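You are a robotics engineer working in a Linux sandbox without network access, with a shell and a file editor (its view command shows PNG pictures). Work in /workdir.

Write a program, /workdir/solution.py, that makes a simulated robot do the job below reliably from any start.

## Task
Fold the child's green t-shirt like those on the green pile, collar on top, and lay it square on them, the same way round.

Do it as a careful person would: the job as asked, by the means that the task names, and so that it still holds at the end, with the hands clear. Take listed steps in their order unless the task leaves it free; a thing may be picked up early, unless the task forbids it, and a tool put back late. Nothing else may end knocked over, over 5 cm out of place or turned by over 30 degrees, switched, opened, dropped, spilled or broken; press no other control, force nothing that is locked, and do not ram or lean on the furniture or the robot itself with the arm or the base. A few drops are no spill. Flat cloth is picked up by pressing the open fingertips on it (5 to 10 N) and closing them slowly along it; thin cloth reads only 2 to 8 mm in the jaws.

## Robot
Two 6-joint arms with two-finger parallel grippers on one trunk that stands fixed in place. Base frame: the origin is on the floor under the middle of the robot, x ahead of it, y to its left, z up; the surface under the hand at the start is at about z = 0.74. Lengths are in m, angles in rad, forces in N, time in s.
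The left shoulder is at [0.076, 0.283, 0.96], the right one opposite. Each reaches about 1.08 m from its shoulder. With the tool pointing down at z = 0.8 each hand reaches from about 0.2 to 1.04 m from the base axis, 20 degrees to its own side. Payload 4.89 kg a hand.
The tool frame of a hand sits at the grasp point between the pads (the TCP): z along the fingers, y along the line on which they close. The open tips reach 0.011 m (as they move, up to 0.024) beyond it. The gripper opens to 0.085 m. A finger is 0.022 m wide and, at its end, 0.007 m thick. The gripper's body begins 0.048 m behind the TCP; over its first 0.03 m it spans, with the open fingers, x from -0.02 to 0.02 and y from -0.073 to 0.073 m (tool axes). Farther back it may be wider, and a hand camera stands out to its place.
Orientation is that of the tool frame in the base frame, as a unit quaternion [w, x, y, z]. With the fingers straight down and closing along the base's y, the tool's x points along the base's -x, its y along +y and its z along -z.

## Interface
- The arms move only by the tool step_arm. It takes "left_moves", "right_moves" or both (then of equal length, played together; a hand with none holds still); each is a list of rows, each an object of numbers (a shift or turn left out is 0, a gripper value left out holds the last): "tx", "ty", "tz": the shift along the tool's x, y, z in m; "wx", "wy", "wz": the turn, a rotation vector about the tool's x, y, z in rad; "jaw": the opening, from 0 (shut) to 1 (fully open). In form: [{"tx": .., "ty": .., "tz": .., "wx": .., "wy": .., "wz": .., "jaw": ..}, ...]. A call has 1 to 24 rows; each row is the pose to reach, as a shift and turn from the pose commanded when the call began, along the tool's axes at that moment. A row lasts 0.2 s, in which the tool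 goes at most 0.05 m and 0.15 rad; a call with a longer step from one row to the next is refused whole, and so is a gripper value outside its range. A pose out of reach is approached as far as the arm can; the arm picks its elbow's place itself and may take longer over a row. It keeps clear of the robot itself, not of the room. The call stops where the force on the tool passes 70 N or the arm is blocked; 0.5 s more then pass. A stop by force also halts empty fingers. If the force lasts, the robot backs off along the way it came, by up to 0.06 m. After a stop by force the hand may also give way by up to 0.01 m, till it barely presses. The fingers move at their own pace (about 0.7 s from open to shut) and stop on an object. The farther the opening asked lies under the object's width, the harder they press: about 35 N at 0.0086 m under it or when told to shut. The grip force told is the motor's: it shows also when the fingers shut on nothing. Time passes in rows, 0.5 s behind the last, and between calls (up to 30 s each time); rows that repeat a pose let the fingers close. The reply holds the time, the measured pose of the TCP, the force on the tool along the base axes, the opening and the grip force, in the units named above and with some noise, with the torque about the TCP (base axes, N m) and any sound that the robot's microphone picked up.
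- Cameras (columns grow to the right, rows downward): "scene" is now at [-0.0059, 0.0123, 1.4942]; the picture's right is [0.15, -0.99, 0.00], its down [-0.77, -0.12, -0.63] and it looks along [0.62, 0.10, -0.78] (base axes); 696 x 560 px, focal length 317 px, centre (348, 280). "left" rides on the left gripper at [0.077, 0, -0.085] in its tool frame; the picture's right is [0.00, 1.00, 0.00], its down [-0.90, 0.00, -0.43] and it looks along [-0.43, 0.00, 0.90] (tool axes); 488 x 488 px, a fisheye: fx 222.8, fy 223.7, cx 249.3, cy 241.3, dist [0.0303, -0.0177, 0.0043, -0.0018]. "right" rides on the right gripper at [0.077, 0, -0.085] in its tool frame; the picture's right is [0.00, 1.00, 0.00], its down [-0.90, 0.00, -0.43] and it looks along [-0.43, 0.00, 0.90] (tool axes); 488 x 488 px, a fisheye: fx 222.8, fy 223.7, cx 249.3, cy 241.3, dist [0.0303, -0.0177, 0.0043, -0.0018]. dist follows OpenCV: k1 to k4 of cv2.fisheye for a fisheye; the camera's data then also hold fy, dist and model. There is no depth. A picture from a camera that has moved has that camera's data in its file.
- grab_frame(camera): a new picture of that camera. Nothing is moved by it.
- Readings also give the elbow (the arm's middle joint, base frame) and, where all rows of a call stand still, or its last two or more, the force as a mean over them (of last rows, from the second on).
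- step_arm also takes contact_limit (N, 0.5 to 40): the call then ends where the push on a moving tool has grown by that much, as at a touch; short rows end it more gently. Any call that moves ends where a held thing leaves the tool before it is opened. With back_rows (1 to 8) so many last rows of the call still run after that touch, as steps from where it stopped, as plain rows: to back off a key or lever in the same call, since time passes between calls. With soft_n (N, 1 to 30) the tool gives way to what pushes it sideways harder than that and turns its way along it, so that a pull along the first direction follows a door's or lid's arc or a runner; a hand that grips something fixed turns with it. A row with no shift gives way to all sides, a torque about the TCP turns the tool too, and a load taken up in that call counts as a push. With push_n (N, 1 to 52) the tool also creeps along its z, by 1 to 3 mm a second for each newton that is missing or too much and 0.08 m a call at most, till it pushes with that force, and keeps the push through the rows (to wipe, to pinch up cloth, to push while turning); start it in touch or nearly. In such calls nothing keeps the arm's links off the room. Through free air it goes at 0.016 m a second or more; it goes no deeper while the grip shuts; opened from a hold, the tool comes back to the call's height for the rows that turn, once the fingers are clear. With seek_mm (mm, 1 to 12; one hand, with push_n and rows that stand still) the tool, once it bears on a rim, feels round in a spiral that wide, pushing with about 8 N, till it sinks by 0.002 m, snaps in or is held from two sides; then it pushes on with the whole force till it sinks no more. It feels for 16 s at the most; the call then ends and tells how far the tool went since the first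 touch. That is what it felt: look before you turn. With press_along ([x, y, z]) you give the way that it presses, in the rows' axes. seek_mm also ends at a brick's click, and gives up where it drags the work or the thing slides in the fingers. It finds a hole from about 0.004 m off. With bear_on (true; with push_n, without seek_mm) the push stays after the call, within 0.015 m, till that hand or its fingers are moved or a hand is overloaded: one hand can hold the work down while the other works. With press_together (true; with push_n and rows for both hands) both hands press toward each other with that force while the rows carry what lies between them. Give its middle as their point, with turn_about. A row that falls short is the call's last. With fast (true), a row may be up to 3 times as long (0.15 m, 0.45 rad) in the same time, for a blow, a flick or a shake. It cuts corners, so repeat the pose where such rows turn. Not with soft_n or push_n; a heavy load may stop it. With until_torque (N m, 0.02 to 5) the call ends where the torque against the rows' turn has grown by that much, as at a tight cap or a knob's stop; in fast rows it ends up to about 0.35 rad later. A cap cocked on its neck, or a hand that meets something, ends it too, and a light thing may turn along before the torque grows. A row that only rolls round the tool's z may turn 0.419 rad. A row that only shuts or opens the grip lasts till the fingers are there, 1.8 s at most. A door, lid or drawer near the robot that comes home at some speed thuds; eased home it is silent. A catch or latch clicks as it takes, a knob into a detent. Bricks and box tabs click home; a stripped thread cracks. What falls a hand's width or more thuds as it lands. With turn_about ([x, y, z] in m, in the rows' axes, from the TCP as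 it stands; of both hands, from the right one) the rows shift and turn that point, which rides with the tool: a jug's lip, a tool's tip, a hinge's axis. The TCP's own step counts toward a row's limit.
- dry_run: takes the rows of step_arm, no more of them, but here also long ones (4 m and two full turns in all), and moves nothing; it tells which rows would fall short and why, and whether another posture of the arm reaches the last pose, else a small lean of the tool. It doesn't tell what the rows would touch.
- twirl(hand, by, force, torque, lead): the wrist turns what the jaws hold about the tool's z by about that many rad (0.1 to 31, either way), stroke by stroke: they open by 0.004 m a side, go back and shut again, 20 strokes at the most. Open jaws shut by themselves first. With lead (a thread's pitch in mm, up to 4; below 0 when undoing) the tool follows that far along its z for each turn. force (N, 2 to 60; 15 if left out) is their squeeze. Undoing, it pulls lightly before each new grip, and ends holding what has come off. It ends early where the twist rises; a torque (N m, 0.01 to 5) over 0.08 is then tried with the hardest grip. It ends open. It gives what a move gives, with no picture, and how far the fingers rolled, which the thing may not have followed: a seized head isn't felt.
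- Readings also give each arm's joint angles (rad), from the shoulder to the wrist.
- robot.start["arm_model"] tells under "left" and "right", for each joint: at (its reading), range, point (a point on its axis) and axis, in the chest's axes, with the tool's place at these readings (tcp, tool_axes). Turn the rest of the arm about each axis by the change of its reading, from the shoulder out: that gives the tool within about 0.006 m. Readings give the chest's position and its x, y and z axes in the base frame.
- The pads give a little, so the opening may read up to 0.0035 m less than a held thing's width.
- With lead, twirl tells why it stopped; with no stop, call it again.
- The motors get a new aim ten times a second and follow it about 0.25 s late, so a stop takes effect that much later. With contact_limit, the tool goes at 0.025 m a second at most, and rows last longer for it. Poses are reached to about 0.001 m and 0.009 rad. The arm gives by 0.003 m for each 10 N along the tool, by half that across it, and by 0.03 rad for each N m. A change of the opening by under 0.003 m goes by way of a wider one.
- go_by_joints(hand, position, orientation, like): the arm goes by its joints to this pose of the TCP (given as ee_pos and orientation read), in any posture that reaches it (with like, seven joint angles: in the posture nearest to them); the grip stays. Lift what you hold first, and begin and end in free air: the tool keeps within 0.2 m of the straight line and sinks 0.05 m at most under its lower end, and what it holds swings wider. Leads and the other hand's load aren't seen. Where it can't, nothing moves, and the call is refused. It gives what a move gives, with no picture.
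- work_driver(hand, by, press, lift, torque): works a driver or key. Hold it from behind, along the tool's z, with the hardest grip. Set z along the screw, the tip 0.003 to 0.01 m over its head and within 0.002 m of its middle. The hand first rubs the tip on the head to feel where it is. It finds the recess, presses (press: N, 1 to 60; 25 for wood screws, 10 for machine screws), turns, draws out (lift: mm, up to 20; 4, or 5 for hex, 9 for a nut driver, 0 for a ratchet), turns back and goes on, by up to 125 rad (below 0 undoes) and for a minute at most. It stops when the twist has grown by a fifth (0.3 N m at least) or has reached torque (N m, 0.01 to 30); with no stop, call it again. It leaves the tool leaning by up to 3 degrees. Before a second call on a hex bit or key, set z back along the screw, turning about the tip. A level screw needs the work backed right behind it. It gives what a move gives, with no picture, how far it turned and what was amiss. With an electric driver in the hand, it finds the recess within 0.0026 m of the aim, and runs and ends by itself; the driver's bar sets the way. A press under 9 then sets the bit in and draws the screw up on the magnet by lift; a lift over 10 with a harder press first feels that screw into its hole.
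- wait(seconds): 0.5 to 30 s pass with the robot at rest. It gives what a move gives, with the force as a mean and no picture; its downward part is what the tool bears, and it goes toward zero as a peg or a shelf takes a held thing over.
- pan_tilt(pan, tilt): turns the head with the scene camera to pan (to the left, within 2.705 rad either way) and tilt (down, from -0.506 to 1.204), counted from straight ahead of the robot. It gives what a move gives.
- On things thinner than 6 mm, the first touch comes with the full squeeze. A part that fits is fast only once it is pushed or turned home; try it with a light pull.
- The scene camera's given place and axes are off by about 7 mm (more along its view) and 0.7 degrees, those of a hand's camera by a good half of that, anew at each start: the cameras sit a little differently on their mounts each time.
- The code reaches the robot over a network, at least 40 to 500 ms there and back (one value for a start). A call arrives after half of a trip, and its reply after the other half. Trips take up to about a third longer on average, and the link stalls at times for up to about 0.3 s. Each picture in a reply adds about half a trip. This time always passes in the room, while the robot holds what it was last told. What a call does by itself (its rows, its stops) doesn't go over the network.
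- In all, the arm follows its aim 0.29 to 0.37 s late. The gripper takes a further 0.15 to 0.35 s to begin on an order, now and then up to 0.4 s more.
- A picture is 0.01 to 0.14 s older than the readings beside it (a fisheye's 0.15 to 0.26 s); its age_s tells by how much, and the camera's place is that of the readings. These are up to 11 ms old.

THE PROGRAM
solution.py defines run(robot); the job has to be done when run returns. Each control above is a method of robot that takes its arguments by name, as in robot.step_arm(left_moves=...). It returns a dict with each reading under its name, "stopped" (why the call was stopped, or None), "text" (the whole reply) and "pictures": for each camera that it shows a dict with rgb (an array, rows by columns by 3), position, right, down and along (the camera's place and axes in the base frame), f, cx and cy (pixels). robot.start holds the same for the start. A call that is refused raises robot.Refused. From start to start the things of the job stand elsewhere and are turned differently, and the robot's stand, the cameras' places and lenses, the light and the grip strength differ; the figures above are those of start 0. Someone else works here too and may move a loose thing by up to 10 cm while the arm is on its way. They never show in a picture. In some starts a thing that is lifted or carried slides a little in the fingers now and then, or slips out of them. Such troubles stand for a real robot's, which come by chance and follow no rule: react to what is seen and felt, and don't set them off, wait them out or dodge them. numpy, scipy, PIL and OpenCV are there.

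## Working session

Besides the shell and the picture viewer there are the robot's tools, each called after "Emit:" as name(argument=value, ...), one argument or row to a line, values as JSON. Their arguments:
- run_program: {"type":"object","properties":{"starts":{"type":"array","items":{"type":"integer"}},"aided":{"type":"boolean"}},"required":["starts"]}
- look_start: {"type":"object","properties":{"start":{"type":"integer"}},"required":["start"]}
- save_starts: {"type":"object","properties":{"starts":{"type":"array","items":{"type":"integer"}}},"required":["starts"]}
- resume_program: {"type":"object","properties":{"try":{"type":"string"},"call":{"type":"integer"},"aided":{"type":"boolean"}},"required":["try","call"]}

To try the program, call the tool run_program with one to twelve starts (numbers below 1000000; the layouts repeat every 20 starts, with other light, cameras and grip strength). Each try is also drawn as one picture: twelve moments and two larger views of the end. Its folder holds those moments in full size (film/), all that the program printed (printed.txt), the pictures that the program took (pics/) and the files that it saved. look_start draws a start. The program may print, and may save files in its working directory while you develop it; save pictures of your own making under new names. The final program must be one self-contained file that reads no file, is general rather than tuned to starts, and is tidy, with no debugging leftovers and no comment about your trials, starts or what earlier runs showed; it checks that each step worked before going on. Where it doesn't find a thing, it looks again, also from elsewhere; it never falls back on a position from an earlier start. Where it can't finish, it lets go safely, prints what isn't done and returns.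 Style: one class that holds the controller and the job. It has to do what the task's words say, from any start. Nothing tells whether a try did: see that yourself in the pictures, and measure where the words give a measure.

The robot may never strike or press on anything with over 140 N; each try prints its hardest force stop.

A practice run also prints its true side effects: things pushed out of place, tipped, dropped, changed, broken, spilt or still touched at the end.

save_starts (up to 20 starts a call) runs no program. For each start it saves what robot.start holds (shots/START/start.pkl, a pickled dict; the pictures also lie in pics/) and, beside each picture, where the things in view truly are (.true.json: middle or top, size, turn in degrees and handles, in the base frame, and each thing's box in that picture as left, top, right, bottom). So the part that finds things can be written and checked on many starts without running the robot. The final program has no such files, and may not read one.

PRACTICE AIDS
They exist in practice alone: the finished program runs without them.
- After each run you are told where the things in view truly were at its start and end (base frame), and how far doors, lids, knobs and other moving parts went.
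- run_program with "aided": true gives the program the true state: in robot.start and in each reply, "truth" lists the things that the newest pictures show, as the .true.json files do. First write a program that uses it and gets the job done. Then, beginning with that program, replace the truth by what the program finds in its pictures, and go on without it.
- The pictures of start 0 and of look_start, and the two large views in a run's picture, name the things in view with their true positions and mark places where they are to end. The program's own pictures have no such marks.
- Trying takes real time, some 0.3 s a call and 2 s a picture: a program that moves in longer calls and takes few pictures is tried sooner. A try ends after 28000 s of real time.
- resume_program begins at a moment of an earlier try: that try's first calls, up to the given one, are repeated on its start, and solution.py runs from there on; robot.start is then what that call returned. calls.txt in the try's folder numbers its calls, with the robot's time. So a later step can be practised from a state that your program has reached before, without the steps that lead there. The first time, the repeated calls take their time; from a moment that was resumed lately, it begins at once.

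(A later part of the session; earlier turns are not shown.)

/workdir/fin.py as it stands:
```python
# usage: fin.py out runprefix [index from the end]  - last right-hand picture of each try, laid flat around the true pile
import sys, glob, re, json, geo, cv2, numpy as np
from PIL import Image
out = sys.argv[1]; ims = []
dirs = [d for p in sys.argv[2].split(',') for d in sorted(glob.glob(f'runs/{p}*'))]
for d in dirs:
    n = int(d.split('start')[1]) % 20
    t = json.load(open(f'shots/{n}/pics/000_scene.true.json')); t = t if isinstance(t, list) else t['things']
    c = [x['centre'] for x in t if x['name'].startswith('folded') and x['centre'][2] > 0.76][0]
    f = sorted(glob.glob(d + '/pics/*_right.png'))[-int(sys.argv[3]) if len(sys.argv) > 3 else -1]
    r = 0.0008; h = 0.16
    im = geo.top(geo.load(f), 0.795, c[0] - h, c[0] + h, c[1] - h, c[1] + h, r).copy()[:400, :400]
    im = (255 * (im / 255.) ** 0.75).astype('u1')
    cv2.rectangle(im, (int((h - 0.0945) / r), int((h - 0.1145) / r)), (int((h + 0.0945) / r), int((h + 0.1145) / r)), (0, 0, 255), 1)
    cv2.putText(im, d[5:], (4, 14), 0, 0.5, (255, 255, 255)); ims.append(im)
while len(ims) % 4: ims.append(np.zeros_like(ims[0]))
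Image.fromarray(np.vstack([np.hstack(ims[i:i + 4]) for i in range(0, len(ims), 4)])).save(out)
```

Emit:
run_program(
  starts=[1520,2641,3763,4885,5906,6028,7149,8270,9393,10514,11637,12758],
)

```text
start 1520: the program ran to its end; ended at 147 s after 74 calls; force stops 0; side effects: none; picture: runs/032_start1520/film.png
truly, at the start (base frame, m): green t-shirt middle [0.639, 0.088, 0.742], its own corners (two of the hem, then the upper outer ends) [[0.382, 0.212, 0.742], [0.44, -0.116, 0.742], [0.795, -0.141, 0.743], [0.708, 0.356, 0.743]], the middle of its top edge [0.839, 0.123, 0.742], 100% lying open; folded green t-shirt middle [0.5, -0.35, 0.771], turned -89.0 degrees; folded green t-shirt middle [0.51, -0.346, 0.75], turned -91.0 degrees; short divider middle [0.62, 0.648, 0.761], turned 0.0 degrees; divider holder middle [0.62, 0.67, 0.747], turned 0.0 degrees; long divider middle [0.62, 0.695, 0.761], turned 0.0 degrees
truly, at the end (base frame, m): green t-shirt middle [0.494, -0.347, 0.798], its own corners (two of the hem, then the upper outer ends) [[0.599, -0.316, 0.783], [0.592, -0.361, 0.787], [0.543, -0.306, 0.801], [0.537, -0.375, 0.792]], the middle of its top edge [0.591, -0.341, 0.795], 24% lying open; folded green t-shirt middle [0.5, -0.35, 0.771], turned -89.0 degrees; folded green t-shirt middle [0.51, -0.346, 0.75], turned -91.0 degrees

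start 2641: the program ran to its end; ended at 132 s after 74 calls; force stops 0; side effects: none; picture: runs/032_start2641/film.png
truly, at the start (base frame, m): green t-shirt middle [0.51, -0.017, 0.742], its own corners (two of the hem, then the upper outer ends) [[0.303, 0.18, 0.742], [0.258, -0.15, 0.742], [0.589, -0.282, 0.743], [0.658, 0.218, 0.743]], the middle of its top edge [0.711, -0.044, 0.742], 100% lying open; folded green t-shirt middle [0.4, -0.45, 0.771], turned -89.0 degrees; folded green t-shirt middle [0.41, -0.446, 0.75], turned -91.0 degrees; short divider middle [0.52, 0.548, 0.761], turned 0.0 degrees; divider holder middle [0.52, 0.57, 0.747], turned 0.0 degrees; long divider middle [0.52, 0.595, 0.761], turned 0.0 degrees
truly, at the end (base frame, m): green t-shirt middle [0.396, -0.456, 0.8], its own corners (two of the hem, then the upper outer ends) [[0.506, -0.432, 0.784], [0.491, -0.473, 0.789], [0.475, -0.435, 0.802], [0.432, -0.485, 0.793]], the middle of its top edge [0.493, -0.443, 0.803], 23% lying open; folded green t-shirt middle [0.4, -0.45, 0.771], turned -89.0 degrees; folded green t-shirt middle [0.41, -0.446, 0.75], turned -91.0 degrees

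start 3763: the program ran to its end; ended at 128 s after 74 calls; force stops 0; side effects: none; picture: runs/032_start3763/film.png
truly, at the start (base frame, m): green t-shirt middle [0.547, 0.035, 0.742], its own corners (two of the hem, then the upper outer ends) [[0.325, 0.213, 0.742], [0.307, -0.119, 0.742], [0.648, -0.223, 0.743], [0.675, 0.28, 0.743]], the middle of its top edge [0.75, 0.024, 0.742], 100% lying open; folded green t-shirt middle [0.4, -0.4, 0.771], turned -89.0 degrees; folded green t-shirt middle [0.41, -0.396, 0.75], turned -91.0 degrees; short divider middle [0.52, 0.598, 0.761], turned 0.0 degrees; divider holder middle [0.52, 0.62, 0.747], turned 0.0 degrees; long divider middle [0.52, 0.645, 0.761], turned 0.0 degrees
truly, at the end (base frame, m): green t-shirt middle [0.396, -0.398, 0.797], its own corners (two of the hem, then the upper outer ends) [[0.513, -0.369, 0.786], [0.507, -0.417, 0.791], [0.422, -0.382, 0.795], [0.429, -0.454, 0.792]], the middle of its top edge [0.495, -0.388, 0.803], 23% lying open; folded green t-shirt middle [0.4, -0.4, 0.771], turned -89.0 degrees; folded green t-shirt middle [0.41, -0.396, 0.75], turned -91.0 degrees

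start 4885: the program ran to its end; ended at 138 s after 75 calls; force stops 0; side effects: none; picture: runs/032_start4885/film.png
truly, at the start (base frame, m): green t-shirt middle [0.587, 0.009, 0.742], its own corners (two of the hem, then the upper outer ends) [[0.347, 0.163, 0.742], [0.364, -0.17, 0.742], [0.715, -0.238, 0.743], [0.689, 0.266, 0.743]], the middle of its top edge [0.79, 0.019, 0.742], 100% lying open; folded green t-shirt middle [0.5, -0.449, 0.771], turned -89.0 degrees; folded green t-shirt middle [0.51, -0.445, 0.75], turned -91.0 degrees; short divider middle [0.62, 0.548, 0.761], turned 0.0 degrees; divider holder middle [0.62, 0.57, 0.747], turned 0.0 degrees; long divider middle [0.62, 0.595, 0.761], turned 0.0 degrees
truly, at the end (base frame, m): green t-shirt middle [0.502, -0.444, 0.797], its own corners (two of the hem, then the upper outer ends) [[0.604, -0.388, 0.783], [0.605, -0.458, 0.791], [0.528, -0.396, 0.798], [0.557, -0.482, 0.792]], the middle of its top edge [0.595, -0.446, 0.806], 24% lying open; folded green t-shirt middle [0.5, -0.449, 0.771], turned -89.0 degrees; folded green t-shirt middle [0.51, -0.445, 0.75], turned -91.0 degrees

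start 5906: the program ran to its end; ended at 125 s after 74 calls; force stops 0; side effects: none; picture: runs/032_start5906/film.png
truly, at the start (base frame, m): green t-shirt middle [0.508, 0.068, 0.742], its own corners (two of the hem, then the upper outer ends) [[0.255, 0.199, 0.742], [0.305, -0.131, 0.742], [0.651, -0.163, 0.741], [0.585, 0.334, 0.742]], the middle of its top edge [0.709, 0.097, 0.742], 100% lying open; folded green t-shirt middle [0.4, -0.4, 0.771], turned -89.0 degrees; folded green t-shirt middle [0.41, -0.396, 0.75], turned -91.0 degrees; short divider middle [0.52, 0.598, 0.761], turned 0.0 degrees
truly, at the end (base frame, m): green t-shirt middle [0.394, -0.396, 0.798], its own corners (two of the hem, then the upper outer ends) [[0.489, -0.37, 0.785], [0.492, -0.405, 0.787], [0.431, -0.359, 0.799], [0.435, -0.396, 0.797]], the middle of its top edge [0.492, -0.402, 0.797], 24% lying open; folded green t-shirt middle [0.4, -0.4, 0.771], turned -89.0 degrees; folded green t-shirt middle [0.41, -0.396, 0.75], turned -91.0 degrees

start 6028: the program ran to its end; ended at 127 s after 74 calls; force stops 0; side effects: none; picture: runs/032_start6028/film.png
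truly, at the start (base frame, m): green t-shirt middle [0.53, 0.006, 0.742], its own corners (two of the hem, then the upper outer ends) [[0.303, 0.178, 0.742], [0.295, -0.155, 0.742], [0.639, -0.249, 0.743], [0.651, 0.256, 0.743]], the middle of its top edge [0.733, 0.001, 0.742], 100% lying open; folded green t-shirt middle [0.45, -0.4, 0.771], turned -89.0 degrees; folded green t-shirt middle [0.46, -0.395, 0.75], turned -91.0 degrees; short divider middle [0.57, 0.598, 0.761], turned 0.0 degrees; divider holder middle [0.57, 0.62, 0.747], turned 0.0 degrees; long divider middle [0.57, 0.645, 0.761], turned 0.0 degrees
truly, at the end (base frame, m): green t-shirt middle [0.448, -0.398, 0.8], its own corners (two of the hem, then the upper outer ends) [[0.568, -0.366, 0.784], [0.555, -0.399, 0.792], [0.464, -0.367, 0.804], [0.475, -0.464, 0.786]], the middle of its top edge [0.545, -0.385, 0.814], 22% lying open; folded green t-shirt middle [0.45, -0.4, 0.771], turned -89.0 degrees; folded green t-shirt middle [0.46, -0.395, 0.75], turned -91.0 degrees

start 7149: the program ran to its end; ended at 147 s after 74 calls; force stops 0; side effects: none; picture: runs/032_start7149/film.png
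truly, at the start (base frame, m): green t-shirt middle [0.535, -0.001, 0.742], its own corners (two of the hem, then the upper outer ends) [[0.33, 0.197, 0.742], [0.282, -0.132, 0.742], [0.612, -0.267, 0.743], [0.685, 0.232, 0.743]], the middle of its top edge [0.736, -0.03, 0.742], 100% lying open; folded green t-shirt middle [0.4, -0.45, 0.771], turned -89.0 degrees; folded green t-shirt middle [0.41, -0.445, 0.75], turned -91.0 degrees; short divider middle [0.52, 0.548, 0.761], turned 0.0 degrees
truly, at the end (base frame, m): green t-shirt middle [0.393, -0.451, 0.798], its own corners (two of the hem, then the upper outer ends) [[0.489, -0.426, 0.784], [0.502, -0.482, 0.789], [0.426, -0.421, 0.799], [0.454, -0.485, 0.793]], the middle of its top edge [0.492, -0.448, 0.793], 23% lying open; folded green t-shirt middle [0.4, -0.45, 0.771], turned -89.0 degrees; folded green t-shirt middle [0.41, -0.445, 0.75], turned -91.0 degrees

start 8270: the program ran to its end; ended at 113 s after 74 calls; force stops 0; side effects: none; picture: runs/032_start8270/film.png
truly, at the start (base frame, m): green t-shirt middle [0.642, 0.077, 0.742], its own corners (two of the hem, then the upper outer ends) [[0.385, 0.2, 0.742], [0.444, -0.128, 0.742], [0.8, -0.151, 0.743], [0.71, 0.346, 0.743]], the middle of its top edge [0.842, 0.113, 0.742], 100% lying open; folded green t-shirt middle [0.5, -0.35, 0.771], turned -89.0 degrees; folded green t-shirt middle [0.51, -0.346, 0.75], turned -91.0 degrees; short divider middle [0.62, 0.648, 0.761], turned 0.0 degrees
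truly, at the end (base frame, m): green t-shirt middle [0.494, -0.346, 0.798], its own corners (two of the hem, then the upper outer ends) [[0.616, -0.313, 0.784], [0.604, -0.372, 0.794], [0.516, -0.317, 0.798], [0.546, -0.376, 0.793]], the middle of its top edge [0.59, -0.336, 0.803], 24% lying open; folded green t-shirt middle [0.5, -0.35, 0.771], turned -89.0 degrees; folded green t-shirt middle [0.51, -0.346, 0.75], turned -91.0 degrees

start 9393: the program ran to its end; ended at 124 s after 74 calls; force stops 0; side effects: none; picture: runs/032_start9393/film.png
truly, at the start (base frame, m): green t-shirt middle [0.515, -0.014, 0.742], its own corners (two of the hem, then the upper outer ends) [[0.3, 0.174, 0.742], [0.269, -0.158, 0.742], [0.606, -0.276, 0.743], [0.653, 0.227, 0.743]], the middle of its top edge [0.717, -0.033, 0.742], 100% lying open; folded green t-shirt middle [0.4, -0.45, 0.771], turned -89.0 degrees; folded green t-shirt middle [0.41, -0.446, 0.75], turned -91.0 degrees; short divider middle [0.52, 0.548, 0.761], turned 0.0 degrees; divider holder middle [0.52, 0.57, 0.747], turned 0.0 degrees; long divider middle [0.52, 0.595, 0.761], turned 0.0 degrees
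truly, at the end (base frame, m): green t-shirt middle [0.396, -0.447, 0.797], its own corners (two of the hem, then the upper outer ends) [[0.496, -0.427, 0.788], [0.506, -0.475, 0.787], [0.442, -0.397, 0.81], [0.432, -0.453, 0.787]], the middle of its top edge [0.494, -0.434, 0.796], 23% lying open; folded green t-shirt middle [0.4, -0.45, 0.771], turned -89.0 degrees; folded green t-shirt middle [0.41, -0.446, 0.75], turned -91.0 degrees

start 10514: the program ran to its end; ended at 120 s after 74 calls; force stops 0; side effects: none; picture: runs/032_start10514/film.png
truly, at the start (base frame, m): green t-shirt middle [0.599, 0.085, 0.742], its own corners (two of the hem, then the upper outer ends) [[0.362, 0.244, 0.742], [0.373, -0.088, 0.742], [0.722, -0.163, 0.743], [0.706, 0.341, 0.743]], the middle of its top edge [0.802, 0.092, 0.742], 100% lying open; folded green t-shirt middle [0.5, -0.35, 0.771], turned -89.0 degrees; folded green t-shirt middle [0.51, -0.346, 0.75], turned -91.0 degrees; short divider middle [0.62, 0.648, 0.761], turned 0.0 degrees; divider holder middle [0.62, 0.67, 0.747], turned 0.0 degrees; long divider middle [0.62, 0.695, 0.761], turned 0.0 degrees
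truly, at the end (base frame, m): green t-shirt middle [0.493, -0.344, 0.801], its own corners (two of the hem, then the upper outer ends) [[0.604, -0.328, 0.786], [0.595, -0.359, 0.793], [0.525, -0.349, 0.809], [0.534, -0.352, 0.795]], the middle of its top edge [0.593, -0.334, 0.804], 22% lying open; folded green t-shirt middle [0.5, -0.35, 0.771], turned -89.0 degrees; folded green t-shirt middle [0.51, -0.346, 0.75], turned -91.0 degrees

start 11637: the program ran to its end; ended at 117 s after 78 calls; force stops 0; side effects: none; picture: runs/032_start11637/film.png
truly, at the start (base frame, m): green t-shirt middle [0.641, 0.063, 0.742], its own corners (two of the hem, then the upper outer ends) [[0.446, 0.272, 0.742], [0.381, -0.055, 0.742], [0.704, -0.207, 0.743], [0.803, 0.288, 0.743]], the middle of its top edge [0.84, 0.023, 0.742], 100% lying open; folded green t-shirt middle [0.5, -0.399, 0.771], turned -89.0 degrees; folded green t-shirt middle [0.51, -0.395, 0.75], turned -91.0 degrees; short divider middle [0.62, 0.598, 0.761], turned 0.0 degrees; divider holder middle [0.62, 0.62, 0.747], turned 0.0 degrees; long divider middle [0.62, 0.645, 0.761], turned 0.0 degrees
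truly, at the end (base frame, m): green t-shirt middle [0.498, -0.403, 0.8], its own corners (two of the hem, then the upper outer ends) [[0.599, -0.354, 0.786], [0.611, -0.436, 0.79], [0.542, -0.368, 0.798], [0.536, -0.448, 0.8]], the middle of its top edge [0.595, -0.41, 0.797], 24% lying open; folded green t-shirt middle [0.5, -0.399, 0.771], turned -89.0 degrees; folded green t-shirt middle [0.51, -0.395, 0.75], turned -91.0 degrees

start 12758: the program ran to its end; ended at 142 s after 75 calls; force stops 0; side effects: none; picture: runs/032_start12758/film.png
truly, at the start (base frame, m): green t-shirt middle [0.5, -0.074, 0.742], its own corners (two of the hem, then the upper outer ends) [[0.272, 0.096, 0.742], [0.266, -0.237, 0.742], [0.61, -0.328, 0.743], [0.619, 0.176, 0.743]], the middle of its top edge [0.703, -0.078, 0.742], 100% lying open; folded green t-shirt middle [0.4, -0.5, 0.771], turned -89.0 degrees; folded green t-shirt middle [0.41, -0.496, 0.75], turned -91.0 degrees
truly, at the end (base frame, m): green t-shirt middle [0.406, -0.495, 0.797], its own corners (two of the hem, then the upper outer ends) [[0.507, -0.465, 0.783], [0.523, -0.547, 0.797], [0.435, -0.461, 0.8], [0.477, -0.464, 0.801]], the middle of its top edge [0.497, -0.494, 0.807], 26% lying open; folded green t-shirt middle [0.4, -0.5, 0.771], turned -89.0 degrees; folded green t-shirt middle [0.41, -0.496, 0.75], turned -91.0 degrees
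```

```bash
cd /workdir && python fin.py pics/f032.png 032; python met.py 032; wc -c runs/032*/printed.txt | tail -1; cmp main.py solution.py && echo same
```

```text
032_start10514 size 0.210 x 0.190 ratio 0.97 1.04 area 0.95 off +0.003 +0.008 yaw +1
032_start11637 size 0.220 x 0.196 ratio 1.00 1.05 area 1.01 off +0.006 -0.003 yaw -2
032_start12758 size 0.236 x 0.216 ratio 1.06 1.17 area 1.09 off +0.015 +0.006 yaw +1
032_start1520 size 0.210 x 0.196 ratio 0.97 1.08 area 0.99 off +0.001 +0.005 yaw +3
032_start2641 size 0.218 x 0.206 ratio 0.97 1.10 area 1.00 off +0.001 -0.007 yaw +3
032_start3763 size 0.222 x 0.188 ratio 1.02 1.02 area 1.00 off +0.006 +0.004 yaw +1
032_start4885 size 0.224 x 0.202 ratio 1.03 1.10 area 1.04 off +0.009 +0.009 yaw -2
032_start5906 size 0.220 x 0.200 ratio 1.01 1.08 area 1.01 off +0.005 +0.005 yaw +0
032_start6028 size 0.218 x 0.176 ratio 1.01 0.98 area 0.97 off +0.007 +0.000 yaw +4
032_start7149 size 0.220 x 0.200 ratio 0.99 1.06 area 1.00 off -0.001 +0.000 yaw -0
032_start8270 size 0.218 x 0.198 ratio 1.01 1.09 area 1.01 off +0.005 +0.008 yaw +0
032_start9393 size 0.214 x 0.190 ratio 0.99 1.04 area 0.99 off +0.005 +0.004 yaw +3
0 total
same
```

View /workdir/pics/f032.png

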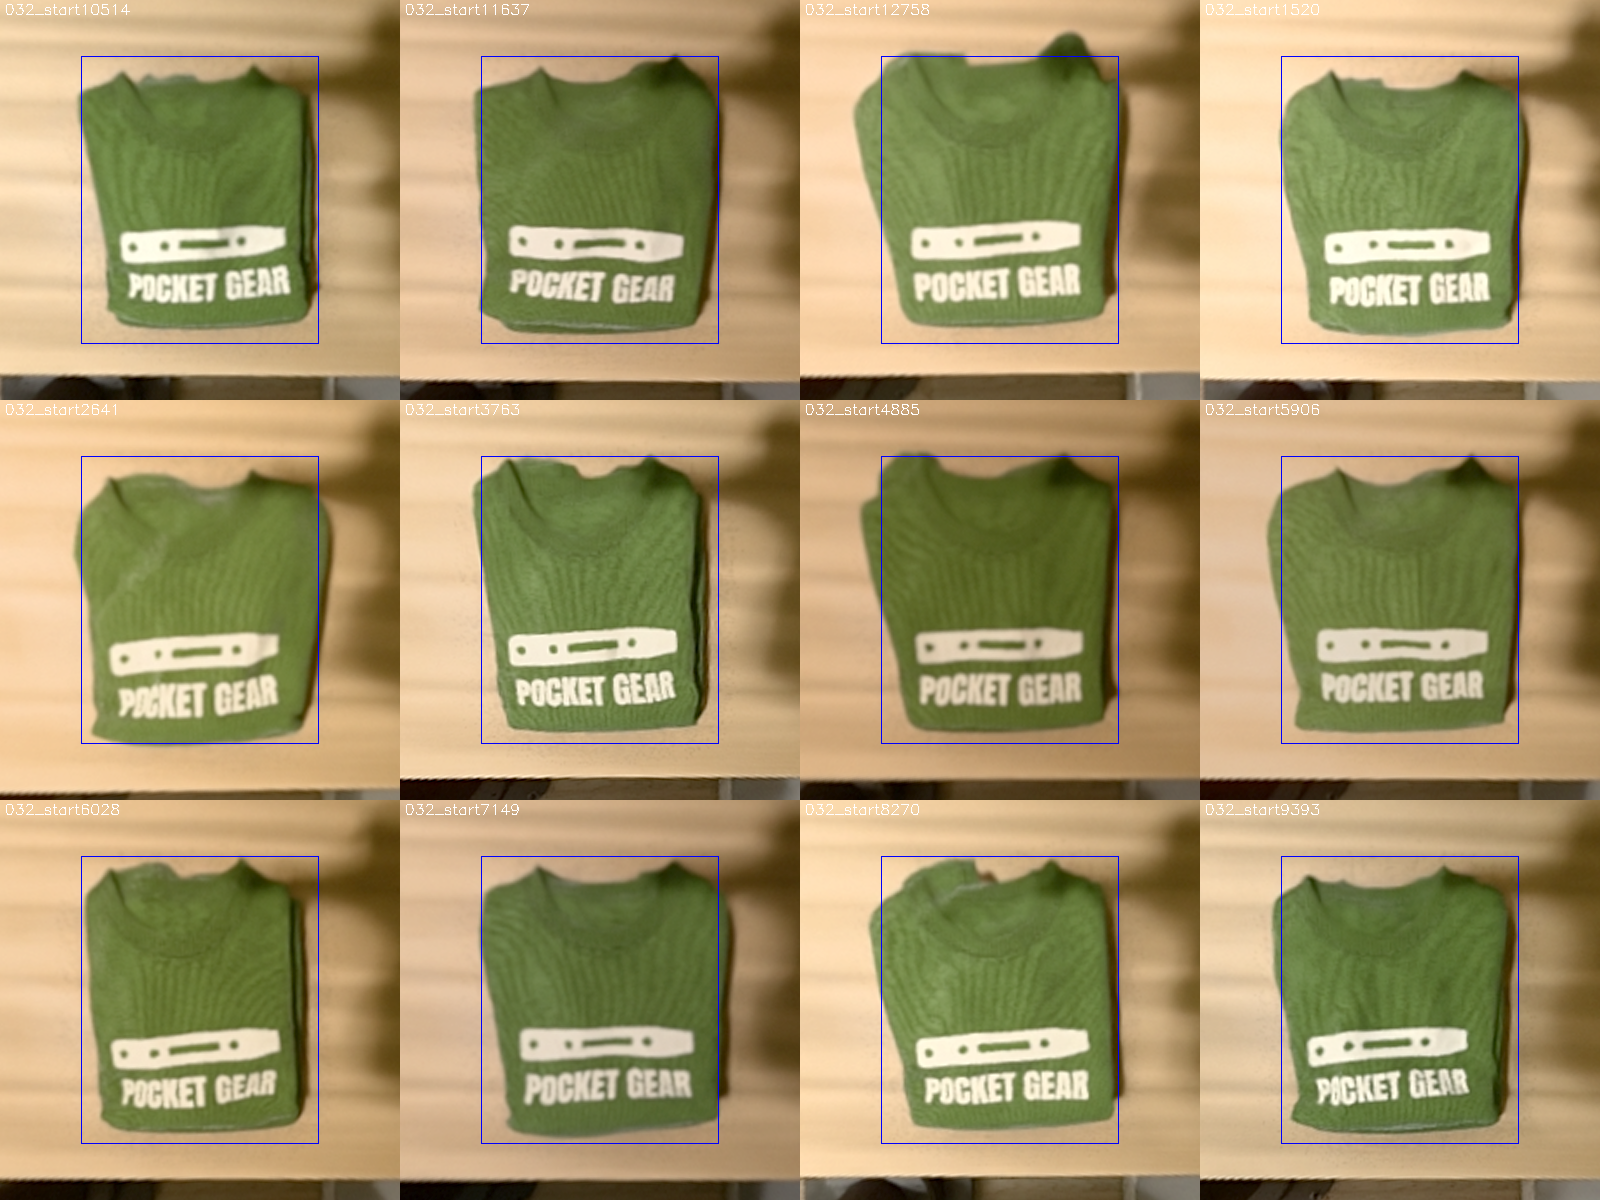

